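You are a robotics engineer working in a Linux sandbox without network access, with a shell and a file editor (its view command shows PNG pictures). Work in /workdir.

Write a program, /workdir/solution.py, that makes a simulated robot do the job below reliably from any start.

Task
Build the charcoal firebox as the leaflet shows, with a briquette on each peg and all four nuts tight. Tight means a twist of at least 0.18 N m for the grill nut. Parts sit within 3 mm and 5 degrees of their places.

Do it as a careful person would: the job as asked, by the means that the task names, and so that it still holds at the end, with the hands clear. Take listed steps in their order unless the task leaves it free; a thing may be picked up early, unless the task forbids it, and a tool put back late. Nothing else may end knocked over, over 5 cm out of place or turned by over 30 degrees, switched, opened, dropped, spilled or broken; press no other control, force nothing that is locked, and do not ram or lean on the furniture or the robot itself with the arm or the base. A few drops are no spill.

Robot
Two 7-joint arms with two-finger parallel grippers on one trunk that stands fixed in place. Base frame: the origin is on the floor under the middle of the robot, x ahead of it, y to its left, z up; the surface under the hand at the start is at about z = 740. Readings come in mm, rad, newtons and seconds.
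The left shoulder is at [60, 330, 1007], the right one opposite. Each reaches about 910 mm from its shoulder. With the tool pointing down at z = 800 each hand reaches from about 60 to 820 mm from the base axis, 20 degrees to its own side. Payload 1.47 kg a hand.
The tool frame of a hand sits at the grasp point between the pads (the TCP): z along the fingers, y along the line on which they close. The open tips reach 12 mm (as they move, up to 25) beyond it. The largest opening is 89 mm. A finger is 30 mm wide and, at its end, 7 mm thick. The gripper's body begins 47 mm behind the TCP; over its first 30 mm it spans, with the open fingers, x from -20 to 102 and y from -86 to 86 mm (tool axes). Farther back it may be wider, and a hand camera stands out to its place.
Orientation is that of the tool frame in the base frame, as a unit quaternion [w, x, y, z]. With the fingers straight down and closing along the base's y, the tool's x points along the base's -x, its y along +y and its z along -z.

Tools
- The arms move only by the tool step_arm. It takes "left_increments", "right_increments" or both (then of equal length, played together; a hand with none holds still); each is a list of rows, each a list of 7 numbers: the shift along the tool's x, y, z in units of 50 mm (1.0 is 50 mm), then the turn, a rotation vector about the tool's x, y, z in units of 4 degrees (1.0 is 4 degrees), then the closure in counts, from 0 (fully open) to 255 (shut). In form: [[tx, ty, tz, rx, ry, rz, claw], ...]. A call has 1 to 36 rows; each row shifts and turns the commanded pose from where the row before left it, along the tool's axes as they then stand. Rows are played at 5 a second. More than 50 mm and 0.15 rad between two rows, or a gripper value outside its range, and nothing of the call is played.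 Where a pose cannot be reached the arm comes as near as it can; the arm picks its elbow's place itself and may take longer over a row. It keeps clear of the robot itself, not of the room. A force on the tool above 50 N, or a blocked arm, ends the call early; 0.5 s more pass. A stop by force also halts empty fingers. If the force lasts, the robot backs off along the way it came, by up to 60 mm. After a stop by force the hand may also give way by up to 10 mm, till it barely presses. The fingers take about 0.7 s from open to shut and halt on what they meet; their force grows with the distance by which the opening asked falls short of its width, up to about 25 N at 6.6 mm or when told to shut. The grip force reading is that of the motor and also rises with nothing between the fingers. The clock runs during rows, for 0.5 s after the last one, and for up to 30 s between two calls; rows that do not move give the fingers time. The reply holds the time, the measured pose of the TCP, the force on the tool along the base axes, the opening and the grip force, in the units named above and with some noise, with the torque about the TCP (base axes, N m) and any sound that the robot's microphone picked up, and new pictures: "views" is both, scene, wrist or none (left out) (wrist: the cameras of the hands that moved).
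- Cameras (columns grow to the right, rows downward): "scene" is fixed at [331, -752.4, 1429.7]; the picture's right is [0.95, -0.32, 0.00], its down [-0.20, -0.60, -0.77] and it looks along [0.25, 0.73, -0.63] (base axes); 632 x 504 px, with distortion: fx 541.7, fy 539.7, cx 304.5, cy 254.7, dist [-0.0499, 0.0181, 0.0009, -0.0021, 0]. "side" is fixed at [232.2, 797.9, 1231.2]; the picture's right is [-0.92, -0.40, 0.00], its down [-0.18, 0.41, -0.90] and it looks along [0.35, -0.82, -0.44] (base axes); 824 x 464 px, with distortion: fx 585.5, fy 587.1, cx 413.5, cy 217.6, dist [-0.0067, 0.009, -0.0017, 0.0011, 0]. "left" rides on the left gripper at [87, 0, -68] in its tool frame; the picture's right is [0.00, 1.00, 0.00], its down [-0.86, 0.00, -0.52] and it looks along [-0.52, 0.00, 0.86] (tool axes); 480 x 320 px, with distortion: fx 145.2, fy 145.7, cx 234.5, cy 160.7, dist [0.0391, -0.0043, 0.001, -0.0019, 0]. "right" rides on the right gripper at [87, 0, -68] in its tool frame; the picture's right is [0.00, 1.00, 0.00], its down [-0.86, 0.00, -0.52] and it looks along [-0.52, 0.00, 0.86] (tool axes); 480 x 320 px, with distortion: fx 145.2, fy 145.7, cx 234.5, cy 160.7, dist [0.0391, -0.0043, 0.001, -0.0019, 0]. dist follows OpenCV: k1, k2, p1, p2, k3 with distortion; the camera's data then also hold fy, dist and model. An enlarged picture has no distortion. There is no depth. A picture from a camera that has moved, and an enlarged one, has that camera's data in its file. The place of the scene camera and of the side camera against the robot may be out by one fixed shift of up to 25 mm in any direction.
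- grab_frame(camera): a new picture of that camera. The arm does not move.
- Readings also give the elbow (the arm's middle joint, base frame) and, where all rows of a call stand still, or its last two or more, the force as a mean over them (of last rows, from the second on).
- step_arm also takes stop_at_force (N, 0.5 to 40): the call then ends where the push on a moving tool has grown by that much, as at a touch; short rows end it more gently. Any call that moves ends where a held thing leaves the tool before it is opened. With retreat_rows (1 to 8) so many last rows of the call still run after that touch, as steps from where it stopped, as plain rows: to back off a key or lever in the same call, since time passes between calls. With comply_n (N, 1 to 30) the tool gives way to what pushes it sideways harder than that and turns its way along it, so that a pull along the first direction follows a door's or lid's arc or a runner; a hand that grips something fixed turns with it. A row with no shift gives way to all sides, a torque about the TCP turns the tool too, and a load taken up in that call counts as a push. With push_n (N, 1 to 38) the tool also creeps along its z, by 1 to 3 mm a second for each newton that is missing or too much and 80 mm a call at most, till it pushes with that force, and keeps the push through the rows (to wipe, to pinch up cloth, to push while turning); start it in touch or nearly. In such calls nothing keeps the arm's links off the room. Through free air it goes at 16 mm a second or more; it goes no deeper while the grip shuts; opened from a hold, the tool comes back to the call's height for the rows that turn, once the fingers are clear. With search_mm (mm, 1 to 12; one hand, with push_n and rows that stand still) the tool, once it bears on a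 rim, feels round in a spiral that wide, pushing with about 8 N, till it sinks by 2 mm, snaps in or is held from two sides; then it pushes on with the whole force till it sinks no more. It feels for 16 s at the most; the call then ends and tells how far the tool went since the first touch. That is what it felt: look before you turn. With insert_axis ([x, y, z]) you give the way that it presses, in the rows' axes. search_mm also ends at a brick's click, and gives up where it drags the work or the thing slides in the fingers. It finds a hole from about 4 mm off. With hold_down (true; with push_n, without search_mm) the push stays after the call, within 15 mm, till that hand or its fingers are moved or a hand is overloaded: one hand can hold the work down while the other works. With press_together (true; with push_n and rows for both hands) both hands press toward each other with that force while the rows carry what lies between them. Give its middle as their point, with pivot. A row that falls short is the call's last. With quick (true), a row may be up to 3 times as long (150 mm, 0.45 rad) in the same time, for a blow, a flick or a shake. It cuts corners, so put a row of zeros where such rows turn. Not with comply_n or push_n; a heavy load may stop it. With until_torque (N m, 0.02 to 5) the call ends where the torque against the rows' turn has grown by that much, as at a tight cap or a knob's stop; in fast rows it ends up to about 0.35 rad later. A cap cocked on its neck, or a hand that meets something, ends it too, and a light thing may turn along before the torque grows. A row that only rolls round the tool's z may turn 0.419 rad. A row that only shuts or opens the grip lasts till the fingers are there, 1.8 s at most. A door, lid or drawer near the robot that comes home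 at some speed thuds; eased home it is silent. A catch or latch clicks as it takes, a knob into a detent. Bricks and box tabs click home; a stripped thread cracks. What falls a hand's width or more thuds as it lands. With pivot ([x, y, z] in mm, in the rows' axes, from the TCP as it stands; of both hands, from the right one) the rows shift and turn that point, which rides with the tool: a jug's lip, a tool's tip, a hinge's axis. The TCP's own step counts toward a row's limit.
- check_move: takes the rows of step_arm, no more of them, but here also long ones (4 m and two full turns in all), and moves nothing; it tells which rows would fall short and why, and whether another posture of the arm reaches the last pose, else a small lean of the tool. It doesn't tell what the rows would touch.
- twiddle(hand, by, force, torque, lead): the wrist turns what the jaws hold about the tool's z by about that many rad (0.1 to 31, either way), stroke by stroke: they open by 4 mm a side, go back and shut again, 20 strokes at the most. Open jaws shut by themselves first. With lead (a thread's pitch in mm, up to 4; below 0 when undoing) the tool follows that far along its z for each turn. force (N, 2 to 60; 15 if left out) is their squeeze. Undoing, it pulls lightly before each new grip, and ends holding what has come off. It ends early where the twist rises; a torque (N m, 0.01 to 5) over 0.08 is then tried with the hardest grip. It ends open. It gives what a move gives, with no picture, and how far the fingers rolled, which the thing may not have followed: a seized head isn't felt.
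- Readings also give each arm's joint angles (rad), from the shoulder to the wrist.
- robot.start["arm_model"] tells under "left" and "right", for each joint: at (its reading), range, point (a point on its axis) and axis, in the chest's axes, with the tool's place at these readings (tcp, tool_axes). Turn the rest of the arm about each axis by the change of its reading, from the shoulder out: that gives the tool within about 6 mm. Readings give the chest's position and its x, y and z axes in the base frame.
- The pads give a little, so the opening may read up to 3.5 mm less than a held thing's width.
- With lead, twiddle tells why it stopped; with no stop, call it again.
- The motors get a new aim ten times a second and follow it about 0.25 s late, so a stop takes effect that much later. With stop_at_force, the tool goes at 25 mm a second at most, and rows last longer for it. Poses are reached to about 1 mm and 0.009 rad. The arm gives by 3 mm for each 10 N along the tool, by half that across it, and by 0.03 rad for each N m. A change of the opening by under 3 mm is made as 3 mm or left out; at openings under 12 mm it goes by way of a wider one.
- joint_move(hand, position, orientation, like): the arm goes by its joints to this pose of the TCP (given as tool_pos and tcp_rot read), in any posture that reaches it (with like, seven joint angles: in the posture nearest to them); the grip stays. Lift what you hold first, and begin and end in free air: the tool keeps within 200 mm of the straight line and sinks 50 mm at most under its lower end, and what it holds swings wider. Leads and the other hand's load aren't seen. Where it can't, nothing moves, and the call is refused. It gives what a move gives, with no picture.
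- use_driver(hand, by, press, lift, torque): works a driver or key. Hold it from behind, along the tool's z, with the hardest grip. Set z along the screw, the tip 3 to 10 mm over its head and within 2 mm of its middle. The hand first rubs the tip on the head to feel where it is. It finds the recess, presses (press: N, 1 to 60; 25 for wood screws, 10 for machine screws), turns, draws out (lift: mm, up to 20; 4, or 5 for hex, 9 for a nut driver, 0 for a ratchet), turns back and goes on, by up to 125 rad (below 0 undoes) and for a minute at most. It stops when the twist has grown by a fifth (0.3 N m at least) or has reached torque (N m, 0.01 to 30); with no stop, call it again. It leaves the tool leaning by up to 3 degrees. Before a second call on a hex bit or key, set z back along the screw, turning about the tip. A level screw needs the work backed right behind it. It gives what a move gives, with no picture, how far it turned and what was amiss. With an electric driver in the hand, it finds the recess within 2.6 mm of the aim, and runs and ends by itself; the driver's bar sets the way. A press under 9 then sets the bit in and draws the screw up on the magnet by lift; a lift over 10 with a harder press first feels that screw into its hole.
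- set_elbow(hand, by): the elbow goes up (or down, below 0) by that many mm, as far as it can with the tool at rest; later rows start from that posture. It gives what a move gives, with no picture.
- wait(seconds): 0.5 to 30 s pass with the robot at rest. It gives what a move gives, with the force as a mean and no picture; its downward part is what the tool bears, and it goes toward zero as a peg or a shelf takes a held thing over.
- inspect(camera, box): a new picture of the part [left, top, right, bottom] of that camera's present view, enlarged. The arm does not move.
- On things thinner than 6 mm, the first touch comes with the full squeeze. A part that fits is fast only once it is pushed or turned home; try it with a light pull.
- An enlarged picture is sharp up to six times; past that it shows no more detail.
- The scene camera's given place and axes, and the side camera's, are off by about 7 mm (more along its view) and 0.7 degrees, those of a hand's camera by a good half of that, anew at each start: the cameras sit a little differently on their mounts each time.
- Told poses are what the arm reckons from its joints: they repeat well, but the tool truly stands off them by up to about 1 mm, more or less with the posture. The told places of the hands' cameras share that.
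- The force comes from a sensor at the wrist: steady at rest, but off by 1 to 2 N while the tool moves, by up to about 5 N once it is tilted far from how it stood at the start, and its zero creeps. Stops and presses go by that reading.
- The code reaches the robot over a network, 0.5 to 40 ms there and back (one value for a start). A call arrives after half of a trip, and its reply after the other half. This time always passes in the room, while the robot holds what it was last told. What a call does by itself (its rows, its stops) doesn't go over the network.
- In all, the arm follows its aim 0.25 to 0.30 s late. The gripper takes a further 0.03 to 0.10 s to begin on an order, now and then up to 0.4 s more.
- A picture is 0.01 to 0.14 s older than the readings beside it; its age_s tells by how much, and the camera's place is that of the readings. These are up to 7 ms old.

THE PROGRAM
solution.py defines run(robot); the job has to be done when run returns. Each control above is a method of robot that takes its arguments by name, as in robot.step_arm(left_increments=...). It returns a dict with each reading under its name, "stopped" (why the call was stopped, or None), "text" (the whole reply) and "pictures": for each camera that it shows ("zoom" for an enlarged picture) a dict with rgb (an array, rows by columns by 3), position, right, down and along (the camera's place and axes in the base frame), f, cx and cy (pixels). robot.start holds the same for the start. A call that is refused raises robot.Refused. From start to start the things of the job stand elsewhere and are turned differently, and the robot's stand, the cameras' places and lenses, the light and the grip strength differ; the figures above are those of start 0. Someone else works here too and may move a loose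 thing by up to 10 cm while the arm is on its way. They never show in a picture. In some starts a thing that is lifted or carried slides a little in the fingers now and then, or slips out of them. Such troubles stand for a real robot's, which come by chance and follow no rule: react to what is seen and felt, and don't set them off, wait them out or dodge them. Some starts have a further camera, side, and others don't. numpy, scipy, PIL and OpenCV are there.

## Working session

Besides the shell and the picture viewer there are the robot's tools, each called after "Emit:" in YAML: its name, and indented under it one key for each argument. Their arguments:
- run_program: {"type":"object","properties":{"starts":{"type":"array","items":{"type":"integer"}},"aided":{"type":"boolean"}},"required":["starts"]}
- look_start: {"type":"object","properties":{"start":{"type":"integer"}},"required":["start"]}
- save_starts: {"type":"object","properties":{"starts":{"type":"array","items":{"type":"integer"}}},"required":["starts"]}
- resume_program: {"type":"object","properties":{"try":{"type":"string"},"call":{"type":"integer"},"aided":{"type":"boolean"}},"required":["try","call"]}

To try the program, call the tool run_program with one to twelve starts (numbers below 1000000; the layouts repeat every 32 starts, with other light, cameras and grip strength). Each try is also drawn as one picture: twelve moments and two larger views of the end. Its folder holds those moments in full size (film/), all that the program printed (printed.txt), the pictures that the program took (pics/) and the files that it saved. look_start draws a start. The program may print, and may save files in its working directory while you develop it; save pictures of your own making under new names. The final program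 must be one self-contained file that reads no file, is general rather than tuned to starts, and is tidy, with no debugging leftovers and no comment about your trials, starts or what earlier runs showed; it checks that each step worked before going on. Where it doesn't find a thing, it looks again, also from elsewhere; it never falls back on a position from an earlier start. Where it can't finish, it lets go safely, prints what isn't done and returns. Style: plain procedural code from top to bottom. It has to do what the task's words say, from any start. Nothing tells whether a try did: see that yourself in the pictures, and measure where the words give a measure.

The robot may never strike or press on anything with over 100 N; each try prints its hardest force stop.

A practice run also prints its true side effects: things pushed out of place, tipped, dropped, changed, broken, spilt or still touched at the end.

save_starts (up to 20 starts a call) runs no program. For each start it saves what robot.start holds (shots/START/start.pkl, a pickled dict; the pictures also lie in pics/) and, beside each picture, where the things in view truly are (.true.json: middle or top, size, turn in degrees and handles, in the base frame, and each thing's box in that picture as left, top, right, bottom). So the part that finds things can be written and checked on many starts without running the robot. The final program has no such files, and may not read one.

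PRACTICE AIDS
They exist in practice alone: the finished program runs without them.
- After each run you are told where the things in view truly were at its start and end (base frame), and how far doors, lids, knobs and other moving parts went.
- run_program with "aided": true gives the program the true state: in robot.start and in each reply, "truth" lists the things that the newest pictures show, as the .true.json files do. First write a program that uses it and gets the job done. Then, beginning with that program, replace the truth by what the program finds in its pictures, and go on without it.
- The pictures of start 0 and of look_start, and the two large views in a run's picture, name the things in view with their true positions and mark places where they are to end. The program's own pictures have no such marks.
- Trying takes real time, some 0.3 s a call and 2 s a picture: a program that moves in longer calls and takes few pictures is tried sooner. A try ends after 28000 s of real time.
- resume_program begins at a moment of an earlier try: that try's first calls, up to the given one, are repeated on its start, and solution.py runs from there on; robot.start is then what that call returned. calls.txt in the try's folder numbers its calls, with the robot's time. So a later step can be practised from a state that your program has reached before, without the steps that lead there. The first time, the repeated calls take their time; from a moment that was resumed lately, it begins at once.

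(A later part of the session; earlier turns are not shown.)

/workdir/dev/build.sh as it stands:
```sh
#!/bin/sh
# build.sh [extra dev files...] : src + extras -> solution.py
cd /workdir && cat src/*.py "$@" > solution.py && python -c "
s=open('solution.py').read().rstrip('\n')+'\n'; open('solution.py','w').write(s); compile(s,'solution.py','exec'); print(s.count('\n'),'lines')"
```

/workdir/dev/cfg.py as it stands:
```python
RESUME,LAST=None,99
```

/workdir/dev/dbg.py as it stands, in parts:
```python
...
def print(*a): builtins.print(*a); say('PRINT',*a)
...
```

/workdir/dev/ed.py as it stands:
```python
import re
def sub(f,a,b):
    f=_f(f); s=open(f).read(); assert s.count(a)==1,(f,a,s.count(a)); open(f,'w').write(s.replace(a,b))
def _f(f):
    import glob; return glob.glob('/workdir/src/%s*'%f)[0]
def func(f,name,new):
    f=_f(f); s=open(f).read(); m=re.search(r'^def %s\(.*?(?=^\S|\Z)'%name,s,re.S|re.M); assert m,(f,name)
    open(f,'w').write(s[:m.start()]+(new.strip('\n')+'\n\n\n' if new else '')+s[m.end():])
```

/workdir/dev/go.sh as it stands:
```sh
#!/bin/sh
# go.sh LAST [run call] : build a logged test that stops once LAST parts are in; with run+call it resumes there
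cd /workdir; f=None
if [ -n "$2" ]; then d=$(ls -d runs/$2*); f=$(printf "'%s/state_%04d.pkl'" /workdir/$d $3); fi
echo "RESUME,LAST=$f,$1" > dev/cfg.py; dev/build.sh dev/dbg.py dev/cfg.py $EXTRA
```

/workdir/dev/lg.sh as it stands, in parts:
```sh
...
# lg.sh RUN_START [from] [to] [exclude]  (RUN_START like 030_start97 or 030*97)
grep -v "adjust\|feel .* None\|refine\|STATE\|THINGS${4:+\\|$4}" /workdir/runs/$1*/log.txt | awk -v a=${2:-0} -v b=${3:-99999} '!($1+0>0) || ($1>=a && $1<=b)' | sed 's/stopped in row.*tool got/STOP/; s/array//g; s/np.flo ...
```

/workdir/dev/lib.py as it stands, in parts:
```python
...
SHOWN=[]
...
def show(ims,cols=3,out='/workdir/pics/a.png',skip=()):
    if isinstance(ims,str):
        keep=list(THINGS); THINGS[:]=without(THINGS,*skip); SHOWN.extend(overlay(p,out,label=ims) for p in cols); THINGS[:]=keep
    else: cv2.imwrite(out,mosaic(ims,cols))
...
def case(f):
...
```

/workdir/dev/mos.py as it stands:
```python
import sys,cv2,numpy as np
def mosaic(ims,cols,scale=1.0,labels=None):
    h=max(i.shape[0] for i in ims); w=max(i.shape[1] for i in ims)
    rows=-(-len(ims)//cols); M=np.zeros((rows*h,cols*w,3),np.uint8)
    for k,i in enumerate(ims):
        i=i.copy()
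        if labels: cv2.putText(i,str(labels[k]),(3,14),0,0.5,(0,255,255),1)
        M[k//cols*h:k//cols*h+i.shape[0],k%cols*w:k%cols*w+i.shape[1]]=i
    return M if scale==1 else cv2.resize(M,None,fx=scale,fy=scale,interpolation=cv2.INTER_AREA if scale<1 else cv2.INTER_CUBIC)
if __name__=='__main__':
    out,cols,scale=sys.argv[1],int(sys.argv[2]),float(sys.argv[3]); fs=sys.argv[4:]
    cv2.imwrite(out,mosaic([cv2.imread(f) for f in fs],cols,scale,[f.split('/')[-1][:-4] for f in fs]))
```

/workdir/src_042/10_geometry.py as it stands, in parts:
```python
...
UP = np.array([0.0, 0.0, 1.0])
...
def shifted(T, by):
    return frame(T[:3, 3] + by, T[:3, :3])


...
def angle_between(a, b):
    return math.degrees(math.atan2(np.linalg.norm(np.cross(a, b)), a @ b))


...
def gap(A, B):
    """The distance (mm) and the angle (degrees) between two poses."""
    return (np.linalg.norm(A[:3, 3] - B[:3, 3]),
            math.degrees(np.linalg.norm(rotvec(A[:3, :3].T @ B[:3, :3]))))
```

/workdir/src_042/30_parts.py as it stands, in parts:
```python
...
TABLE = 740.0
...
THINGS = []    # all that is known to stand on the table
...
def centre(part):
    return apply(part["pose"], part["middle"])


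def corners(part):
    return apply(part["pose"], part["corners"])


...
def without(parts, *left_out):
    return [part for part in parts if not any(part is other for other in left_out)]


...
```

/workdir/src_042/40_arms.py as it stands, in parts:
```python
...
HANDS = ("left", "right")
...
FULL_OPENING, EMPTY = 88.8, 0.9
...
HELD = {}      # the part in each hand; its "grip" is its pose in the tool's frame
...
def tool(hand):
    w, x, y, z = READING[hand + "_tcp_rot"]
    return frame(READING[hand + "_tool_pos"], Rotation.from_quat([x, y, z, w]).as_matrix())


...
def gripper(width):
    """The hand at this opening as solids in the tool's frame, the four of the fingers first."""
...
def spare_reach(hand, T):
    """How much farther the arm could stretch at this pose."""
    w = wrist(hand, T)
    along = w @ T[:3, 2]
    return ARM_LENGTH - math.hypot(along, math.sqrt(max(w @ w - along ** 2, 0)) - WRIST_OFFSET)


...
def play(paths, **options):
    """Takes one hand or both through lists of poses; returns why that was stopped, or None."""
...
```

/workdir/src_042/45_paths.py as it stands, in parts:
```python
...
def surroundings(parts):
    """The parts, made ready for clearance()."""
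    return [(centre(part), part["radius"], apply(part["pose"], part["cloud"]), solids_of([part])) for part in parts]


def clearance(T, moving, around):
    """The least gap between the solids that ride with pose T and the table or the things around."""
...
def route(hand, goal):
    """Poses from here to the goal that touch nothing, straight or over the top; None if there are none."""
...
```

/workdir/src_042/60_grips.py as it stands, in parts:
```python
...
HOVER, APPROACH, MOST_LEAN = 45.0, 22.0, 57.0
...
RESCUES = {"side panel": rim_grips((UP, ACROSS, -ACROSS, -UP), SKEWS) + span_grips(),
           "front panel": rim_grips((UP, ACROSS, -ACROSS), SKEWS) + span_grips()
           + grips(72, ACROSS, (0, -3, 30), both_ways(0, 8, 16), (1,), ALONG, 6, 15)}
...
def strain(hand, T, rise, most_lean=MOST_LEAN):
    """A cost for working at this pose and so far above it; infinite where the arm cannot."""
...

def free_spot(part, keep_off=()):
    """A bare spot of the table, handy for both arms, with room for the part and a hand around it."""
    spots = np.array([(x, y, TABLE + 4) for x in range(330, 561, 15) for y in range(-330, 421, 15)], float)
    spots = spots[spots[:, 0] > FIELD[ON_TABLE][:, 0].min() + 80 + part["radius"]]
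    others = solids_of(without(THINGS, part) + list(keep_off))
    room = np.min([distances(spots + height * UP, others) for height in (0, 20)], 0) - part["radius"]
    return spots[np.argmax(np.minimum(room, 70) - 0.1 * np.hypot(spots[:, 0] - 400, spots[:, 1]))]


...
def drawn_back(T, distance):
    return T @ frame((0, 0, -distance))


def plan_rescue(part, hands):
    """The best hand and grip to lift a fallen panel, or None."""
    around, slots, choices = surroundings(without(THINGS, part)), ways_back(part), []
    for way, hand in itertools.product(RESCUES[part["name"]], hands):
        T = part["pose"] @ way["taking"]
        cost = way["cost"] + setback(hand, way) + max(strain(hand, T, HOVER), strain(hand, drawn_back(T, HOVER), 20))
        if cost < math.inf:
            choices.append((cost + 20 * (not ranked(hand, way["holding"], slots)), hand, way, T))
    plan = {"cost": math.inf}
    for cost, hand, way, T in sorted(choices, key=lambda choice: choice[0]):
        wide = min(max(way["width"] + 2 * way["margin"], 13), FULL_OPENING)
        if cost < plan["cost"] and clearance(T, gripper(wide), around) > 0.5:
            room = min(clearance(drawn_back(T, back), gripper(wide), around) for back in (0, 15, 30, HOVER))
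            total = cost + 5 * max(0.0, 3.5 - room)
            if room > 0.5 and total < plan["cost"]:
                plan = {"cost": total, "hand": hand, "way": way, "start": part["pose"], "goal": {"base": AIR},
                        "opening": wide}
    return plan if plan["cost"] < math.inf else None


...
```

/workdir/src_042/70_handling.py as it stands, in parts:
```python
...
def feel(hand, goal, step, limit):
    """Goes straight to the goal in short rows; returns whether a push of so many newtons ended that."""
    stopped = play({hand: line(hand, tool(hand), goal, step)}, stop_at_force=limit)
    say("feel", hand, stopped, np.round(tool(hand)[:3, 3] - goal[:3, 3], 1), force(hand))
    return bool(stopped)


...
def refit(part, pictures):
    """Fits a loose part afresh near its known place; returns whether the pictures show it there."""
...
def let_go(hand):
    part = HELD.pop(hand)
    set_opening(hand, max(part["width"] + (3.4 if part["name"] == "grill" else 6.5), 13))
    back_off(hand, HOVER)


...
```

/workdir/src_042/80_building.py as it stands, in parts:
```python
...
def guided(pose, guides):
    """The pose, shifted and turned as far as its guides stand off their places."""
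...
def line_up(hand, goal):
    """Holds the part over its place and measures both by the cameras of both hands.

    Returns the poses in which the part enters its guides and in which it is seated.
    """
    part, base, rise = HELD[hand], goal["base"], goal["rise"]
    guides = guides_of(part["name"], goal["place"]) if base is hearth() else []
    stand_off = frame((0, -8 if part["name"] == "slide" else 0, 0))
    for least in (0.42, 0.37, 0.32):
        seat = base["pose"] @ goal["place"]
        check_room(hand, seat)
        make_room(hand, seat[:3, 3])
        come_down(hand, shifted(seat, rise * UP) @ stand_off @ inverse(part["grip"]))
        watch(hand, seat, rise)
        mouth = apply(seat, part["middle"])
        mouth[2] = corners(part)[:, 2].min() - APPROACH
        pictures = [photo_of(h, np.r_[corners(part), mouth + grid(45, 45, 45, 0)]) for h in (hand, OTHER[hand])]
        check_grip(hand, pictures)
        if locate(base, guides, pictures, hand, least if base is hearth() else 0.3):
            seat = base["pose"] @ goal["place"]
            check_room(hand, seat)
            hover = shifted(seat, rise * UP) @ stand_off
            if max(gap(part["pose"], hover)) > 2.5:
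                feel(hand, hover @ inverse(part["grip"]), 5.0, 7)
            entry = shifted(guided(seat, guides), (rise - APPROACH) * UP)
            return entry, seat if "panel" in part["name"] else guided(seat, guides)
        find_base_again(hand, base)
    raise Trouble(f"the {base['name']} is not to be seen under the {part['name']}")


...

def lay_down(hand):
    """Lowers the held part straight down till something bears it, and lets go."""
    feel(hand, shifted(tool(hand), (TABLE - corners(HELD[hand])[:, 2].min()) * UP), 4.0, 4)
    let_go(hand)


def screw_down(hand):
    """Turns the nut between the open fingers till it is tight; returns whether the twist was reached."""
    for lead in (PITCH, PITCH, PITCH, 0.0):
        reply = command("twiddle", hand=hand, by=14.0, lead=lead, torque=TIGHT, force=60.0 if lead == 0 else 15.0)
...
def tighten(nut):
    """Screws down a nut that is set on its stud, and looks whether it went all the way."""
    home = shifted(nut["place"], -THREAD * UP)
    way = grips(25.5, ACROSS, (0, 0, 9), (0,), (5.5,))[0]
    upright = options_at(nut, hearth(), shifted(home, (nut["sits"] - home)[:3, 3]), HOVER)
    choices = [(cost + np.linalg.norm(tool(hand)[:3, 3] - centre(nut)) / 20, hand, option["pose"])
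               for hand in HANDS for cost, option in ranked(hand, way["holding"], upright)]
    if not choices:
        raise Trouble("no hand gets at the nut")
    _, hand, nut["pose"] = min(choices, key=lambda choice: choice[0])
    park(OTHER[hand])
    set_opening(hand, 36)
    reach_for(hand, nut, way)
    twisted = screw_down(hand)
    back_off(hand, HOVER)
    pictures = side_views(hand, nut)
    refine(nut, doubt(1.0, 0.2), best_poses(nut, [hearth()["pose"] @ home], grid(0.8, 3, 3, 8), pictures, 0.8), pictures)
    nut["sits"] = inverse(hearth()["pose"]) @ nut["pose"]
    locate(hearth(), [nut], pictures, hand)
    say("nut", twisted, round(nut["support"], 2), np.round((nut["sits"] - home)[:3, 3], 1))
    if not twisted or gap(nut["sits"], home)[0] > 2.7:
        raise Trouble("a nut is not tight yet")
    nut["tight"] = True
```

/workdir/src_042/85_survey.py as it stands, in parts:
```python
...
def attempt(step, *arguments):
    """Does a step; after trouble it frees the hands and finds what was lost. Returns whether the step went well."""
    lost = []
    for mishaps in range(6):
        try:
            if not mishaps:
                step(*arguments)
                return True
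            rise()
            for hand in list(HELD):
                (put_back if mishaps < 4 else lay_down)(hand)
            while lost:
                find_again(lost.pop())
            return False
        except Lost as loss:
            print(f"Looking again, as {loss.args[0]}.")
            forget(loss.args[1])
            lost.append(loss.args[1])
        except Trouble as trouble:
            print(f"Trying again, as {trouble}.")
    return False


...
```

```bash
cd /workdir/dev && cat > e15.py <<'E'
from lib import *
from collections import Counter
for f in ('042_start122/case_0473_refit.pkl','042_start122/case_0481_refit.pkl'):
    part,pics=case(f); refit(part,pics)
    around=surroundings(without(THINGS,part)); rows=[]
    for way,hand in itertools.product(RESCUES[part['name']],HANDS):
        T=part['pose']@way['taking']; c=max(strain(hand,T,HOVER),strain(hand,drawn_back(T,HOVER),20))
        wide=min(max(way['width']+2*way['margin'],13),FULL_OPENING)
        lean=angle_between(T[:3,2],-UP)
        if lean<58 and hand=='left':
            room=min(clearance(drawn_back(T,b),gripper(wide),around) for b in (0,15,30,HOVER))
            rows.append((round(room,1),round(c,1),way['width'],round(lean),np.round(way['holding'][:3,2],1).tolist(),np.round(way['holding'][:3,3]).tolist(),round(spare_reach(hand,T))))
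    for r in sorted(rows,reverse=True)[:14]: print(r)
    print('feasible reach:'); 
    for r in sorted([r for r in rows if r[1]<1e9],reverse=True)[:6]: print(r)
    show('r',pics,[part]); break
show(SHOWN,2)
E
python e15.py | grep -v "^there\|^refine" | sed 's/np.float64//g; s/  */ /g'
```

```text
refit side panel [(0.79), (0.79), (0.79), (0.74), (0.79), (0.79), (0.54)] [-0.4 0.1 0.2] [748.8 452.8 765.4] tilt 90.0 yaw -93.6
((2.2), inf, 2, 45, [0.0, 0.0, 1.0], [0.0, 0.0, -14.0], -176)
((2.2), inf, 2, 45, [0.0, 0.0, 1.0], [0.0, 0.0, -14.0], -176)
((2.2), inf, 2, 45, [0.0, 0.0, 1.0], [-30.0, 0.0, -14.0], -182)
((2.2), inf, 2, 45, [0.0, 0.0, 1.0], [-30.0, 0.0, -14.0], -182)
((1.1), inf, 2, 45, [1.0, 0.0, 0.0], [-70.0, 0.0, 63.0], -20)
((1.1), inf, 2, 45, [1.0, 0.0, 0.0], [-70.0, 0.0, 63.0], -20)
((-0.1), inf, 2, 45, [-1.0, 0.0, 0.0], [70.0, 0.0, 25.0], 63)
((-0.1), 9.3, 2, 45, [-1.0, 0.0, 0.0], [70.0, 0.0, 25.0], 63)
((-0.6), inf, 2, 50, [0.9, 0.0, 0.4], [-69.0, 0.0, 57.0], -119)
((-0.6), inf, 2, 50, [0.9, 0.0, 0.4], [-69.0, 0.0, 57.0], -119)
((-0.6), inf, 2, 50, [0.9, 0.0, -0.4], [-69.0, 0.0, 50.0], 69)
((-0.6), inf, 2, 50, [0.4, 0.0, 0.9], [-6.0, 0.0, -13.0], -189)
((-0.6), inf, 2, 50, [0.4, 0.0, 0.9], [-6.0, 0.0, -13.0], -189)
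((-0.6), inf, 2, 50, [0.4, 0.0, 0.9], [-37.0, 0.0, -13.0], -200)
feasible reach:
((-0.1), 9.3, 2, 45, [-1.0, 0.0, 0.0], [70.0, 0.0, 25.0], 63)
((-0.6), 10.9, 2, 50, [0.9, 0.0, -0.4], [-69.0, 0.0, 50.0], 69)
((-0.6), 10.2, 2, 50, [-0.9, 0.0, -0.4], [69.0, 0.0, 50.0], 183)
((-0.7), 9.3, 2, 45, [-1.0, 0.0, 0.0], [70.0, 0.0, 44.0], 82)
((-1.0), 6.6, 88, 16, [0.3, -1.0, 0.0], [-22.0, 8.0, 44.0], 39)
((-1.0), 5.2, 88, 16, [0.3, -1.0, 0.0], [-22.0, 8.0, 44.0], 39)
```

View /workdir/pics/a.png

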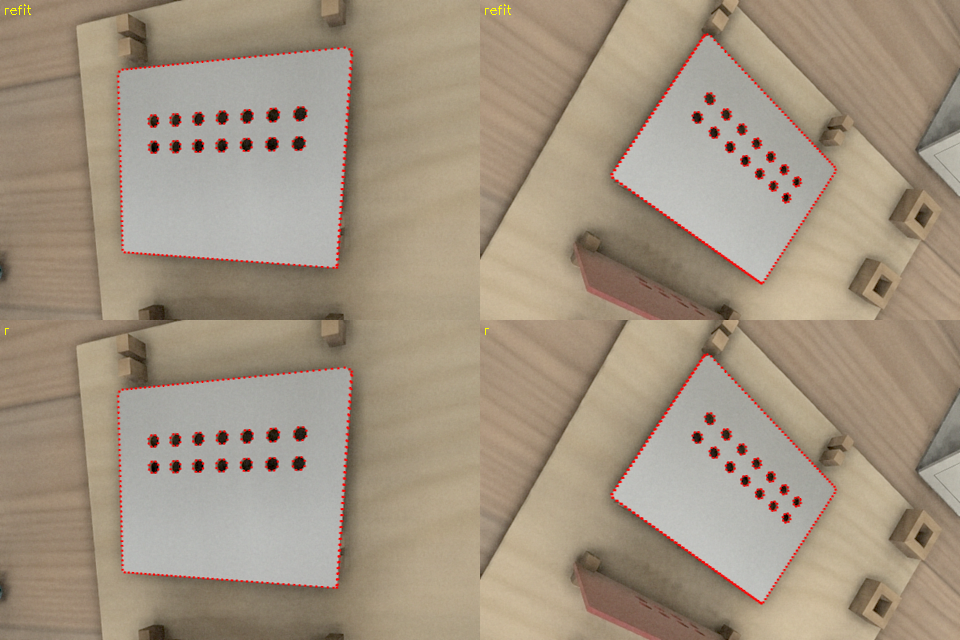

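```bash
cd /workdir && python - <<'E'
import sys; sys.path.insert(0,'dev')
from ed import *
sub('60','clearance(T, gripper(wide), around) > 0.5:','clearance(T, gripper(wide), around) > -2:')
sub('60','if room > 0.5 and total < plan["cost"]:','if room > -2 and total < plan["cost"]:')
sub('60','''def free_spot(part, keep_off=()):
    """A bare spot of the table, handy for both arms, with room for the part and a hand around it."""''','''def free_spot(part, keep_off=(), near=(400, 0)):
    """A bare spot of the table, by default handy for both arms, with room for the part and a hand around it."""''')
sub('60','0.1 * np.hypot(spots[:, 0] - 400, spots[:, 1]))]','0.1 * np.linalg.norm(spots[:, :2] - near, axis=1))]')
sub('80','''            return entry, seat if "panel" in part["name"] else guided(seat, guides)
''','''            return entry, guided(seat, guides) if part["name"] in ("slide", "grill", "nut") else seat
''')
func('80','lay_down','''
def lay_down(hand):
    """Lowers the part, as it is held, on a bare spot nearby till something bears it, and lets go."""
    part = HELD[hand]
    aside = (free_spot(part, near=centre(part)[:2]) - centre(part)) * (1, 1, 0)
    play({hand: route(hand, shifted(tool(hand), aside)) or [tool(hand)]})
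    feel(hand, shifted(tool(hand), (TABLE - corners(part)[:, 2].min()) * UP), 4.0, 4)
    let_go(hand)
''')
sub('80','if not twisted or gap(nut["sits"], home)[0] > 2.7:','if not twisted or abs(nut["sits"][2, 3] - home[2, 3]) > 2.7:')
E
dev/go.sh 99
```

```text
2408 lines
```

Emit:
run_program:
  starts: [132,133,134,135,136,137,138,139,140,141,142,143]

```text
start 132: the program ran to its end; ended at 1921 s after 819 calls; force stops 0; side effects: none; picture: runs/045_start132/film.png
truly, at the start (base frame, mm): cast iron hearth middle [594.0, -30.0, 755.0], turned -94.0 degrees; corner post middle [580.0, 105.0, 810.0], turned -90.0 degrees; corner post middle [642.0, 105.0, 810.0], turned -90.0 degrees; corner post middle [704.0, 105.0, 810.0], turned -90.0 degrees; corner post middle [766.0, 105.0, 810.0], turned -90.0 degrees; side panel middle [672.0, 255.0, 792.0], turned -90.0 degrees; side panel middle [720.0, 255.0, 792.0], turned -90.0 degrees; side panel middle [768.0, 255.0, 792.0], turned -90.0 degrees; front panel middle [621.0, 255.0, 792.0], turned -90.0 degrees; draft slide middle [545.0, 206.0, 752.0], turned 79.0 degrees; ash pan middle [483.0, -190.0, 756.0], turned -8.0 degrees; fire grate middle [525.0, -318.0, 766.0], turned -87.0 degrees; hex briquette middle [654.0, -345.0, 768.0], turned -27.0 degrees; hex briquette middle [606.0, -467.0, 756.0], turned 170.0 degrees; hex briquette middle [782.0, -474.0, 760.0], turned 0.0 degrees; hex briquette middle [737.0, -376.0, 768.0], turned -147.0 degrees
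truly, at the end (base frame, mm): cast iron hearth middle [533.0, -29.0, 755.0], turned -94.0 degrees; corner post middle [588.0, -93.0, 812.0], turned -98.0 degrees; corner post middle [598.0, 26.0, 812.0], turned -98.0 degrees; corner post middle [469.0, -85.0, 812.0], turned -97.0 degrees; corner post middle [478.0, 35.0, 812.0], turned -98.0 degrees; side panel middle [593.0, -34.0, 810.0], turned -94.0 degrees; side panel middle [529.0, -89.0, 810.0], turned -3.0 degrees; side panel middle [538.0, 30.0, 810.0], turned -4.0 degrees; front panel middle [471.0, -25.0, 810.0], turned -94.0 degrees; draft slide middle [462.0, -25.0, 797.0], turned -94.0 degrees; ash pan middle [533.0, -29.0, 774.0], turned -4.0 degrees; fire grate middle [534.0, -29.0, 793.0], turned -4.0 degrees; hex briquette middle [560.0, -4.0, 806.0], turned 25.0 degrees; hex briquette middle [557.0, -56.0, 806.0], turned -35.0 degrees; hex briquette middle [511.0, -2.0, 806.0], turned 26.0 degrees; hex briquette middle [507.0, -53.0, 806.0], turned -154.0 degrees
The firebox is built and its four nuts are tight.

start 133: the program ran to its end; ended at 2000 s after 864 calls; force stops 0; side effects: none; picture: runs/045_start133/film.png
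truly, at the start (base frame, mm): cast iron hearth middle [627.0, 71.0, 755.0], turned -86.0 degrees; corner post middle [572.0, 201.0, 810.0], turned -91.0 degrees; corner post middle [634.0, 200.0, 810.0], turned -91.0 degrees; corner post middle [696.0, 198.0, 810.0], turned -91.0 degrees; corner post middle [758.0, 197.0, 810.0], turned -91.0 degrees; side panel middle [667.0, 349.0, 792.0], turned -91.0 degrees; side panel middle [715.0, 348.0, 792.0], turned -91.0 degrees; side panel middle [763.0, 347.0, 792.0], turned -91.0 degrees; front panel middle [617.0, 350.0, 792.0], turned -91.0 degrees; draft slide middle [487.0, 472.0, 744.0], turned -13.0 degrees; ash pan middle [541.0, -93.0, 756.0], turned 34.0 degrees; fire grate middle [549.0, -223.0, 766.0], turned -91.0 degrees; hex briquette middle [527.0, -318.0, 768.0], turned -91.0 degrees; hex briquette middle [657.0, -293.0, 768.0], turned 79.0 degrees; hex briquette middle [706.0, -359.0, 765.0], turned 154.0 degrees; hex briquette middle [756.0, -280.0, 768.0], turned 23.0 degrees
truly, at the end (base frame, mm): cast iron hearth middle [534.0, 70.0, 755.0], turned -85.0 degrees; corner post middle [599.0, 16.0, 812.0], turned -89.0 degrees; corner post middle [588.0, 135.0, 812.0], turned -89.0 degrees; corner post middle [480.0, 5.0, 812.0], turned -88.0 degrees; corner post middle [469.0, 125.0, 812.0], turned -89.0 degrees; side panel middle [594.0, 75.0, 810.0], turned 95.0 degrees; side panel middle [539.0, 10.0, 810.0], turned -174.0 degrees; side panel middle [529.0, 130.0, 810.0], turned -175.0 degrees; front panel middle [471.0, 65.0, 810.0], turned -84.0 degrees; draft slide middle [463.0, 64.0, 797.0], turned -84.0 degrees; ash pan middle [534.0, 70.0, 774.0], turned 5.0 degrees; fire grate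 middle [535.0, 71.0, 793.0], turned -85.0 degrees; hex briquette middle [562.0, 49.0, 806.0], turned -27.0 degrees; hex briquette middle [558.0, 99.0, 806.0], turned 154.0 degrees; hex briquette middle [512.0, 44.0, 806.0], turned 155.0 degrees; hex briquette middle [507.0, 93.0, 806.0], turned 156.0 degrees
Looking again, as the nut slipped out of the fingers.
The firebox is built and its four nuts are tight.

start 134: the program ran to its end; ended at 2110 s after 922 calls; force stops 0; side effects: none; picture: runs/045_start134/film.png
truly, at the start (base frame, mm): cast iron hearth middle [581.0, 64.0, 755.0], turned -80.0 degrees; corner post middle [580.0, 205.0, 810.0], turned -90.0 degrees; corner post middle [642.0, 205.0, 810.0], turned -90.0 degrees; corner post middle [704.0, 205.0, 810.0], turned -90.0 degrees; corner post middle [766.0, 205.0, 810.0], turned -90.0 degrees; side panel middle [671.0, 355.0, 792.0], turned -90.0 degrees; side panel middle [719.0, 355.0, 792.0], turned -90.0 degrees; side panel middle [767.0, 355.0, 792.0], turned -90.0 degrees; front panel middle [621.0, 355.0, 792.0], turned -90.0 degrees; draft slide middle [485.0, 482.0, 744.0], turned -104.0 degrees; ash pan middle [499.0, -89.0, 756.0], turned 93.0 degrees; fire grate middle [537.0, -226.0, 766.0], turned -90.0 degrees; hex briquette middle [493.0, -376.0, 760.0], turned 78.0 degrees; hex briquette middle [555.0, -317.0, 768.0], turned 36.0 degrees; hex briquette middle [668.0, -363.0, 764.0], turned 0.0 degrees; hex briquette middle [682.0, -254.0, 768.0], turned -114.0 degrees
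truly, at the end (base frame, mm): cast iron hearth middle [535.0, 52.0, 755.0], turned -75.0 degrees; corner post middle [609.0, 9.0, 812.0], turned -168.0 degrees; corner post middle [577.0, 125.0, 812.0], turned -78.0 degrees; corner post middle [493.0, -21.0, 812.0], turned -166.0 degrees; corner post middle [461.0, 94.0, 812.0], turned -169.0 degrees; side panel middle [593.0, 67.0, 810.0], turned 105.0 degrees; side panel middle [551.0, -6.0, 810.0], turned -165.0 degrees; side panel middle [520.0, 110.0, 810.0], turned -165.0 degrees; front panel middle [474.0, 36.0, 810.0], turned -75.0 degrees; draft slide middle [466.0, 34.0, 797.0], turned -75.0 degrees; ash pan middle [536.0, 53.0, 774.0], turned 105.0 degrees; fire grate middle [536.0, 52.0, 793.0], turned -75.0 degrees; hex briquette middle [567.0, 34.0, 806.0], turned 105.0 degrees; hex briquette middle [552.0, 83.0, 806.0], turned 105.0 degrees; hex briquette middle [518.0, 20.0, 806.0], turned 44.0 degrees; hex briquette middle [505.0, 71.0, 806.0], turned -136.0 degrees
Looking again, as the side panel is not under the hand.
The firebox is built and its four nuts are tight.

start 135: the program ran to its end; ended at 2375 s after 1122 calls; force stops 0; side effects: none; picture: runs/045_start135/film.png
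truly, at the start (base frame, mm): cast iron hearth middle [683.0, -27.0, 755.0], turned -167.0 degrees; corner post middle [630.0, 105.0, 810.0], turned -90.0 degrees; corner post middle [692.0, 105.0, 810.0], turned -90.0 degrees; corner post middle [754.0, 105.0, 810.0], turned -90.0 degrees; corner post middle [816.0, 105.0, 810.0], turned -90.0 degrees; side panel middle [722.0, 255.0, 792.0], turned -90.0 degrees; side panel middle [770.0, 255.0, 792.0], turned -90.0 degrees; side panel middle [818.0, 255.0, 792.0], turned -90.0 degrees; front panel middle [671.0, 255.0, 792.0], turned -90.0 degrees; draft slide middle [613.0, 286.0, 757.0], turned -98.0 degrees; ash pan middle [587.0, -205.0, 756.0], turned -90.0 degrees; fire grate middle [544.0, -320.0, 763.0], turned 179.0 degrees; hex briquette middle [582.0, -435.0, 768.0], turned 2.0 degrees; hex briquette middle [766.0, -364.0, 768.0], turned 30.0 degrees; hex briquette middle [754.0, -433.0, 768.0], turned 147.0 degrees; hex briquette middle [822.0, -467.0, 763.0], turned -138.0 degrees
truly, at the end (base frame, mm): cast iron hearth middle [534.0, -52.0, 755.0], turned -166.0 degrees; corner post middle [607.0, -96.0, 812.0], turned -169.0 degrees; corner post middle [578.0, 20.0, 812.0], turned -80.0 degrees; corner post middle [490.0, -125.0, 812.0], turned -170.0 degrees; corner post middle [462.0, -9.0, 812.0], turned -170.0 degrees; side panel middle [593.0, -38.0, 810.0], turned -76.0 degrees; side panel middle [548.0, -110.0, 810.0], turned 14.0 degrees; side panel middle [520.0, 6.0, 810.0], turned 15.0 degrees; front panel middle [474.0, -68.0, 810.0], turned -76.0 degrees; draft slide middle [466.0, -70.0, 797.0], turned -76.0 degrees; ash pan middle [534.0, -52.0, 774.0], turned -76.0 degrees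; fire grate middle [534.0, -51.0, 793.0], turned -166.0 degrees; hex briquette middle [565.0, -70.0, 806.0], turned 44.0 degrees; hex briquette middle [517.0, -82.0, 806.0], turned 45.0 degrees; hex briquette middle [553.0, -21.0, 806.0], turned -136.0 degrees; hex briquette middle [504.0, -34.0, 806.0], turned -136.0 degrees
Looking again, as the side panel is not under the hand.
Looking again, as the side panel is not under the hand.
Looking again, as the side panel is not under the hand.
Looking again, as the side panel is not under the hand.
Looking again, as the side panel is not under the hand.
Looking again, as the side panel is not under the hand.
The firebox is built and its four nuts are tight.

start 136: the program ran to its end; ended at 1924 s after 804 calls; force stops 0; side effects: none; picture: runs/045_start136/film.png
truly, at the start (base frame, mm): cast iron hearth middle [591.0, 126.0, 755.0], turned -92.0 degrees; corner post middle [588.0, 251.0, 810.0], turned -90.0 degrees; corner post middle [650.0, 251.0, 810.0], turned -90.0 degrees; corner post middle [712.0, 251.0, 810.0], turned -90.0 degrees; corner post middle [774.0, 251.0, 810.0], turned -90.0 degrees; side panel middle [682.0, 401.0, 792.0], turned -90.0 degrees; side panel middle [730.0, 401.0, 792.0], turned -90.0 degrees; side panel middle [778.0, 401.0, 792.0], turned -90.0 degrees; front panel middle [629.0, 401.0, 792.0], turned -90.0 degrees; draft slide middle [396.0, 422.0, 744.0], turned -96.0 degrees; ash pan middle [547.0, -50.0, 756.0], turned 115.0 degrees; fire grate middle [512.0, -185.0, 763.0], turned 85.0 degrees; hex briquette middle [693.0, -268.0, 768.0], turned 148.0 degrees; hex briquette middle [651.0, -201.0, 768.0], turned -72.0 degrees; hex briquette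 middle [493.0, -327.0, 760.0], turned -124.0 degrees; hex briquette middle [798.0, -203.0, 765.0], turned -123.0 degrees
truly, at the end (base frame, mm): cast iron hearth middle [561.0, 128.0, 755.0], turned -92.0 degrees; corner post middle [618.0, 65.0, 812.0], turned -96.0 degrees; corner post middle [623.0, 185.0, 812.0], turned -96.0 degrees; corner post middle [498.0, 70.0, 812.0], turned -95.0 degrees; corner post middle [503.0, 190.0, 812.0], turned -96.0 degrees; side panel middle [621.0, 125.0, 810.0], turned 88.0 degrees; side panel middle [558.0, 68.0, 810.0], turned 178.0 degrees; side panel middle [563.0, 188.0, 810.0], turned 178.0 degrees; front panel middle [498.0, 130.0, 810.0], turned -92.0 degrees; draft slide middle [490.0, 130.0, 797.0], turned -92.0 degrees; ash pan middle [561.0, 128.0, 774.0], turned 88.0 degrees; fire grate middle [560.0, 128.0, 793.0], turned 88.0 degrees; hex briquette middle [536.0, 103.0, 806.0], turned 148.0 degrees; hex briquette middle [587.0, 152.0, 806.0], turned -33.0 degrees; hex briquette middle [584.0, 101.0, 806.0], turned -93.0 degrees; hex briquette middle [536.0, 153.0, 806.0], turned -153.0 degrees
The firebox is built and its four nuts are tight.

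start 137: the program ran to its end; ended at 1981 s after 854 calls; force stops 0; side effects: none; picture: runs/045_start137/film.png
truly, at the start (base frame, mm): cast iron hearth middle [572.0, -57.0, 755.0], turned -95.0 degrees; corner post middle [587.0, 110.0, 810.0], turned -90.0 degrees; corner post middle [649.0, 110.0, 810.0], turned -90.0 degrees; corner post middle [711.0, 110.0, 810.0], turned -90.0 degrees; corner post middle [773.0, 110.0, 810.0], turned -90.0 degrees; side panel middle [679.0, 260.0, 792.0], turned -90.0 degrees; side panel middle [727.0, 260.0, 792.0], turned -90.0 degrees; side panel middle [775.0, 260.0, 792.0], turned -90.0 degrees; front panel middle [628.0, 260.0, 792.0], turned -90.0 degrees; draft slide middle [564.0, 362.0, 747.0], turned 87.0 degrees; ash pan middle [541.0, -207.0, 756.0], turned -93.0 degrees; fire grate middle [500.0, -324.0, 763.0], turned -175.0 degrees; hex briquette middle [704.0, -454.0, 768.0], turned 50.0 degrees; hex briquette middle [532.0, -486.0, 756.0], turned 4.0 degrees; hex briquette middle [609.0, -363.0, 768.0], turned 116.0 degrees; hex briquette middle [700.0, -382.0, 768.0], turned -102.0 degrees
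truly, at the end (base frame, mm): cast iron hearth middle [538.0, -57.0, 755.0], turned -95.0 degrees; corner post middle [592.0, -122.0, 812.0], turned -99.0 degrees; corner post middle [604.0, -3.0, 812.0], turned -99.0 degrees; corner post middle [473.0, -111.0, 812.0], turned -99.0 degrees; corner post middle [484.0, 8.0, 812.0], turned 171.0 degrees; side panel middle [598.0, -63.0, 810.0], turned -95.0 degrees; side panel middle [532.0, -117.0, 810.0], turned -5.0 degrees; side panel middle [544.0, 3.0, 810.0], turned -5.0 degrees; front panel middle [476.0, -51.0, 810.0], turned -95.0 degrees; draft slide middle [468.0, -51.0, 797.0], turned -95.0 degrees; ash pan middle [539.0, -56.0, 774.0], turned -95.0 degrees; fire grate middle [539.0, -57.0, 793.0], turned -96.0 degrees; hex briquette middle [516.0, -29.0, 806.0], turned 85.0 degrees; hex briquette middle [560.0, -83.0, 806.0], turned 26.0 degrees; hex briquette middle [565.0, -35.0, 806.0], turned 144.0 degrees; hex briquette middle [511.0, -80.0, 806.0], turned -95.0 degrees
Looking again, as the slide slipped out of the fingers.
The firebox is built and its four nuts are tight.

start 138: the program ran to its end; ended at 1944 s after 804 calls; force stops 0; side effects: none; picture: runs/045_start138/film.png
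truly, at the start (base frame, mm): cast iron hearth middle [606.0, 11.0, 755.0], turned -108.0 degrees; corner post middle [580.0, 155.0, 810.0], turned -90.0 degrees; corner post middle [642.0, 155.0, 810.0], turned -90.0 degrees; corner post middle [704.0, 155.0, 810.0], turned -90.0 degrees; corner post middle [766.0, 155.0, 810.0], turned -90.0 degrees; side panel middle [672.0, 305.0, 792.0], turned -90.0 degrees; side panel middle [720.0, 305.0, 792.0], turned -90.0 degrees; side panel middle [767.0, 305.0, 792.0], turned -90.0 degrees; front panel middle [621.0, 305.0, 792.0], turned -90.0 degrees; draft slide middle [586.0, 422.0, 747.0], turned -87.0 degrees; ash pan middle [537.0, -155.0, 756.0], turned -90.0 degrees; fire grate middle [537.0, -276.0, 766.0], turned -90.0 degrees; hex briquette middle [563.0, -366.0, 768.0], turned -8.0 degrees; hex briquette middle [634.0, -335.0, 768.0], turned -165.0 degrees; hex briquette middle [563.0, -428.0, 760.0], turned 115.0 degrees; hex briquette middle [807.0, -284.0, 764.0], turned -20.0 degrees
truly, at the end (base frame, mm): cast iron hearth middle [536.0, 28.0, 755.0], turned -108.0 degrees; corner post middle [575.0, -47.0, 812.0], turned -111.0 degrees; corner post middle [612.0, 67.0, 812.0], turned -111.0 degrees; corner post middle [461.0, -11.0, 812.0], turned -112.0 degrees; corner post middle [497.0, 103.0, 812.0], turned -111.0 degrees; side panel middle [593.0, 9.0, 810.0], turned -107.0 degrees; side panel middle [518.0, -29.0, 810.0], turned -17.0 degrees; side panel middle [555.0, 85.0, 810.0], turned -17.0 degrees; front panel middle [477.0, 47.0, 810.0], turned -107.0 degrees; draft slide middle [469.0, 49.0, 797.0], turned -107.0 degrees; ash pan middle [537.0, 27.0, 774.0], turned -107.0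 degrees; fire grate middle [536.0, 28.0, 793.0], turned -107.0 degrees; hex briquette middle [567.0, 45.0, 806.0], turned 12.0 degrees; hex briquette middle [505.0, 13.0, 806.0], turned -169.0 degrees; hex briquette middle [553.0, -3.0, 806.0], turned -168.0 degrees; hex briquette middle [520.0, 60.0, 806.0], turned -108.0 degrees
The firebox is built and its four nuts are tight.

start 139: the program ran to its end; ended at 2001 s after 867 calls; force stops 0; side effects: none; picture: runs/045_start139/film.png
truly, at the start (base frame, mm): cast iron hearth middle [582.0, 184.0, 755.0], turned -91.0 degrees; corner post middle [580.0, 305.0, 810.0], turned -90.0 degrees; corner post middle [642.0, 305.0, 810.0], turned -90.0 degrees; corner post middle [704.0, 305.0, 810.0], turned -90.0 degrees; corner post middle [766.0, 305.0, 810.0], turned -90.0 degrees; side panel middle [672.0, 455.0, 792.0], turned -90.0 degrees; side panel middle [720.0, 455.0, 792.0], turned -90.0 degrees; side panel middle [768.0, 455.0, 792.0], turned -90.0 degrees; front panel middle [621.0, 455.0, 792.0], turned -90.0 degrees; draft slide middle [593.0, 603.0, 744.0], turned -43.0 degrees; ash pan middle [494.0, 4.0, 756.0], turned 70.0 degrees; fire grate middle [537.0, -126.0, 766.0], turned -90.0 degrees; hex briquette middle [473.0, -227.0, 765.0], turned 52.0 degrees; hex briquette middle [672.0, -277.0, 760.0], turned 177.0 degrees; hex briquette middle [805.0, -171.0, 764.0], turned 96.0 degrees; hex briquette middle [596.0, -227.0, 768.0], turned 43.0 degrees
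truly, at the end (base frame, mm): cast iron hearth middle [562.0, 184.0, 755.0], turned -91.0 degrees; corner post middle [622.0, 124.0, 812.0], turned -94.0 degrees; corner post middle [623.0, 244.0, 812.0], turned -94.0 degrees; corner post middle [502.0, 125.0, 812.0], turned -94.0 degrees; corner post middle [503.0, 245.0, 812.0], turned -94.0 degrees; side panel middle [622.0, 184.0, 810.0], turned 90.0 degrees; side panel middle [562.0, 125.0, 810.0], turned 180.0 degrees; side panel middle [563.0, 245.0, 810.0], turned 180.0 degrees; front panel middle [500.0, 185.0, 810.0], turned -90.0 degrees; draft slide middle [491.0, 185.0, 797.0], turned -90.0 degrees; ash pan middle [562.0, 184.0, 774.0], turned 89.0 degrees; fire grate middle [563.0, 184.0, 793.0], turned -90.0 degrees; hex briquette middle [588.0, 159.0, 806.0], turned 90.0 degrees; hex briquette middle [538.0, 161.0, 806.0], turned 149.0 degrees; hex briquette middle [539.0, 211.0, 806.0], turned 29.0 degrees; hex briquette middle [588.0, 209.0, 806.0], turned 90.0 degrees
Looking again, as the front panel is not where it was.
The firebox is built and its four nuts are tight.

start 140: the program ran to its end; ended at 2067 s after 940 calls; force stops 0; side effects: none; picture: runs/045_start140/film.png
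truly, at the start (base frame, mm): cast iron hearth middle [574.0, 61.0, 755.0], turned -99.0 degrees; corner post middle [598.0, 194.0, 810.0], turned -90.0 degrees; corner post middle [660.0, 194.0, 810.0], turned -90.0 degrees; corner post middle [722.0, 195.0, 810.0], turned -90.0 degrees; corner post middle [784.0, 195.0, 810.0], turned -90.0 degrees; side panel middle [689.0, 344.0, 792.0], turned -90.0 degrees; side panel middle [737.0, 345.0, 792.0], turned -90.0 degrees; side panel middle [785.0, 345.0, 792.0], turned -90.0 degrees; front panel middle [639.0, 344.0, 792.0], turned -90.0 degrees; draft slide middle [518.0, 317.0, 752.0], turned -74.0 degrees; ash pan middle [526.0, -102.0, 756.0], turned -88.0 degrees; fire grate middle [481.0, -231.0, 763.0], turned 73.0 degrees; hex briquette middle [448.0, -332.0, 756.0], turned -90.0 degrees; hex briquette middle [657.0, -367.0, 760.0], turned -75.0 degrees; hex briquette middle [618.0, -278.0, 768.0], turned 103.0 degrees; hex briquette middle [770.0, -259.0, 768.0], turned -179.0 degrees
truly, at the end (base frame, mm): cast iron hearth middle [534.0, 66.0, 755.0], turned -100.0 degrees; corner post middle [583.0, -3.0, 812.0], turned -102.0 degrees; corner post middle [603.0, 115.0, 812.0], turned -103.0 degrees; corner post middle [465.0, 17.0, 812.0], turned -104.0 degrees; corner post middle [485.0, 135.0, 812.0], turned -104.0 degrees; side panel middle [593.0, 56.0, 810.0], turned 81.0 degrees; side panel middle [524.0, 6.0, 810.0], turned 171.0 degrees; side panel middle [544.0, 125.0, 810.0], turned 171.0 degrees; front panel middle [472.0, 76.0, 810.0], turned -99.0 degrees; draft slide middle [464.0, 77.0, 797.0], turned -99.0 degrees; ash pan middle [534.0, 66.0, 774.0], turned -100.0 degrees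; fire grate middle [534.0, 66.0, 793.0], turned 81.0 degrees; hex briquette middle [555.0, 37.0, 806.0], turned -100.0 degrees; hex briquette middle [506.0, 47.0, 806.0], turned -99.0 degrees; hex briquette middle [562.0, 87.0, 806.0], turned 142.0 degrees; hex briquette middle [514.0, 93.0, 806.0], turned -158.0 degrees
Trying again, as the right hand fell short of its goal.
Trying again, as the right hand fell short of its goal.
Trying again, as the right hand fell short of its goal.
Trying again, as the right hand fell short of its goal.
Looking again, as the front panel is not where it was.
Trying again, as the left hand fell short of its goal.
Trying again, as the left hand fell short of its goal.
Trying again, as the left hand fell short of its goal.
Trying again, as the left hand fell short of its goal.
The firebox is built and its four nuts are tight.

start 141: the program ran to its end; ended at 2001 s after 879 calls; force stops 0; side effects: none; picture: runs/045_start141/film.png
truly, at the start (base frame, mm): cast iron hearth middle [675.0, 123.0, 755.0], turned -172.0 degrees; corner post middle [580.0, 255.0, 810.0], turned -90.0 degrees; corner post middle [642.0, 255.0, 810.0], turned -90.0 degrees; corner post middle [704.0, 255.0, 810.0], turned -90.0 degrees; corner post middle [766.0, 255.0, 810.0], turned -90.0 degrees; side panel middle [672.0, 405.0, 792.0], turned -90.0 degrees; side panel middle [720.0, 405.0, 792.0], turned -90.0 degrees; side panel middle [768.0, 405.0, 792.0], turned -90.0 degrees; front panel middle [621.0, 405.0, 792.0], turned -90.0 degrees; draft slide middle [561.0, 381.0, 757.0], turned -64.0 degrees; ash pan middle [504.0, -36.0, 756.0], turned 54.0 degrees; fire grate middle [485.0, -180.0, 763.0], turned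 22.0 degrees; hex briquette middle [781.0, -324.0, 760.0], turned -86.0 degrees; hex briquette middle [504.0, -301.0, 765.0], turned -104.0 degrees; hex briquette middle [589.0, -302.0, 764.0], turned 26.0 degrees; hex briquette middle [730.0, -270.0, 768.0], turned 178.0 degrees
truly, at the end (base frame, mm): cast iron hearth middle [563.0, 117.0, 755.0], turned -170.0 degrees; corner post middle [633.0, 69.0, 812.0], turned -83.0 degrees; corner post middle [611.0, 187.0, 812.0], turned -82.0 degrees; corner post middle [515.0, 48.0, 812.0], turned -83.0 degrees; corner post middle [494.0, 165.0, 812.0], turned -83.0 degrees; side panel middle [622.0, 128.0, 810.0], turned 100.0 degrees; side panel middle [574.0, 58.0, 810.0], turned -169.0 degrees; side panel middle [553.0, 176.0, 810.0], turned -169.0 degrees; front panel middle [502.0, 106.0, 810.0], turned -79.0 degrees; draft slide middle [494.0, 104.0, 797.0], turned -79.0 degrees; ash pan middle [563.0, 117.0, 774.0], turned 100.0 degrees; fire grate middle [563.0, 118.0, 793.0], turned 10.0 degrees; hex briquette middle [534.0, 137.0, 806.0], turned 39.0 degrees; hex briquette middle [592.0, 97.0, 806.0], turned -80.0 degrees; hex briquette middle [585.0, 147.0, 806.0], turned 161.0 degrees; hex briquette middle [544.0, 88.0, 806.0], turned 160.0 degrees
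The firebox is built and its four nuts are tight.

start 142: the program ran to its end; ended at 1890 s after 806 calls; force stops 0; side effects: none; picture: runs/045_start142/film.png
truly, at the start (base frame, mm): cast iron hearth middle [662.0, -35.0, 755.0], turned -100.0 degrees; corner post middle [630.0, 105.0, 810.0], turned -90.0 degrees; corner post middle [692.0, 105.0, 810.0], turned -90.0 degrees; corner post middle [754.0, 105.0, 810.0], turned -90.0 degrees; corner post middle [816.0, 105.0, 810.0], turned -90.0 degrees; side panel middle [722.0, 255.0, 792.0], turned -90.0 degrees; side panel middle [770.0, 255.0, 792.0], turned -90.0 degrees; side panel middle [818.0, 255.0, 792.0], turned -90.0 degrees; front panel middle [671.0, 255.0, 792.0], turned -90.0 degrees; draft slide middle [618.0, 255.0, 773.0], turned -90.0 degrees; ash pan middle [538.0, -202.0, 756.0], turned 163.0 degrees; fire grate middle [538.0, -348.0, 763.0], turned 15.0 degrees; hex briquette middle [547.0, -479.0, 756.0], turned -2.0 degrees; hex briquette middle [781.0, -478.0, 760.0], turned 159.0 degrees; hex briquette middle [670.0, -478.0, 760.0], turned 42.0 degrees; hex briquette middle [737.0, -355.0, 768.0], turned -107.0 degrees
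truly, at the end (base frame, mm): cast iron hearth middle [535.0, -24.0, 755.0], turned -103.0 degrees; corner post middle [580.0, -96.0, 812.0], turned -107.0 degrees; corner post middle [608.0, 21.0, 812.0], turned -107.0 degrees; corner post middle [463.0, -68.0, 812.0], turned -107.0 degrees; corner post middle [490.0, 48.0, 812.0], turned -107.0 degrees; side panel middle [594.0, -38.0, 810.0], turned -103.0 degrees; side panel middle [521.0, -82.0, 810.0], turned -13.0 degrees; side panel middle [549.0, 35.0, 810.0], turned -13.0 degrees; front panel middle [474.0, -10.0, 810.0], turned -103.0 degrees; draft slide middle [466.0, -9.0, 797.0], turned -103.0 degrees; ash pan middle [535.0, -24.0, 774.0], turned 167.0 degrees; fire grate middle [536.0, -23.0, 793.0], turned 76.0 degrees; hex briquette middle [553.0, -54.0, 806.0], turned 81.0 degrees; hex briquette middle [516.0, 7.0, 806.0], turned -164.0 degrees; hex briquette middle [565.0, -5.0, 806.0], turned 76.0 degrees; hex briquette middle [505.0, -41.0, 806.0], turned -103.0 degrees
The firebox is built and its four nuts are tight.

start 143: the program ran to its end; ended at 1960 s after 862 calls; force stops 0; side effects: none; picture: runs/045_start143/film.png
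truly, at the start (base frame, mm): cast iron hearth middle [682.0, 0.0, 755.0], turned -85.0 degrees; corner post middle [630.0, 155.0, 810.0], turned -90.0 degrees; corner post middle [692.0, 155.0, 810.0], turned -90.0 degrees; corner post middle [754.0, 155.0, 810.0], turned -90.0 degrees; corner post middle [816.0, 155.0, 810.0], turned -90.0 degrees; side panel middle [722.0, 305.0, 792.0], turned -90.0 degrees; side panel middle [770.0, 305.0, 792.0], turned -90.0 degrees; side panel middle [817.0, 305.0, 792.0], turned -90.0 degrees; front panel middle [671.0, 305.0, 792.0], turned -90.0 degrees; draft slide middle [568.0, 338.0, 752.0], turned -179.0 degrees; ash pan middle [558.0, -144.0, 756.0], turned 1.0 degrees; fire grate middle [596.0, -268.0, 766.0], turned -81.0 degrees; hex briquette middle [589.0, -374.0, 768.0], turned 166.0 degrees; hex briquette middle [668.0, -428.0, 760.0], turned -111.0 degrees; hex briquette middle [530.0, -415.0, 760.0], turned 64.0 degrees; hex briquette middle [727.0, -308.0, 768.0], turned 71.0 degrees
truly, at the end (base frame, mm): cast iron hearth middle [536.0, 0.0, 755.0], turned -89.0 degrees; corner post middle [597.0, -59.0, 812.0], turned -92.0 degrees; corner post middle [595.0, 61.0, 812.0], turned -92.0 degrees; corner post middle [477.0, -61.0, 812.0], turned -93.0 degrees; corner post middle [475.0, 58.0, 812.0], turned 177.0 degrees; side panel middle [596.0, 1.0, 810.0], turned -88.0 degrees; side panel middle [537.0, -60.0, 810.0], turned 2.0 degrees; side panel middle [535.0, 60.0, 810.0], turned 2.0 degrees; front panel middle [473.0, -2.0, 810.0], turned -88.0 degrees; draft slide middle [465.0, -2.0, 797.0], turned -88.0 degrees; ash pan middle [535.0, 0.0, 774.0], turned 1.0 degrees; fire grate middle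 [535.0, 0.0, 793.0], turned 1.0 degrees; hex briquette middle [561.0, 25.0, 806.0], turned -149.0 degrees; hex briquette middle [511.0, -26.0, 806.0], turned -88.0 degrees; hex briquette middle [562.0, -25.0, 806.0], turned 151.0 degrees; hex briquette middle [511.0, 25.0, 806.0], turned 92.0 degrees
The firebox is built and its four nuts are tight.
```

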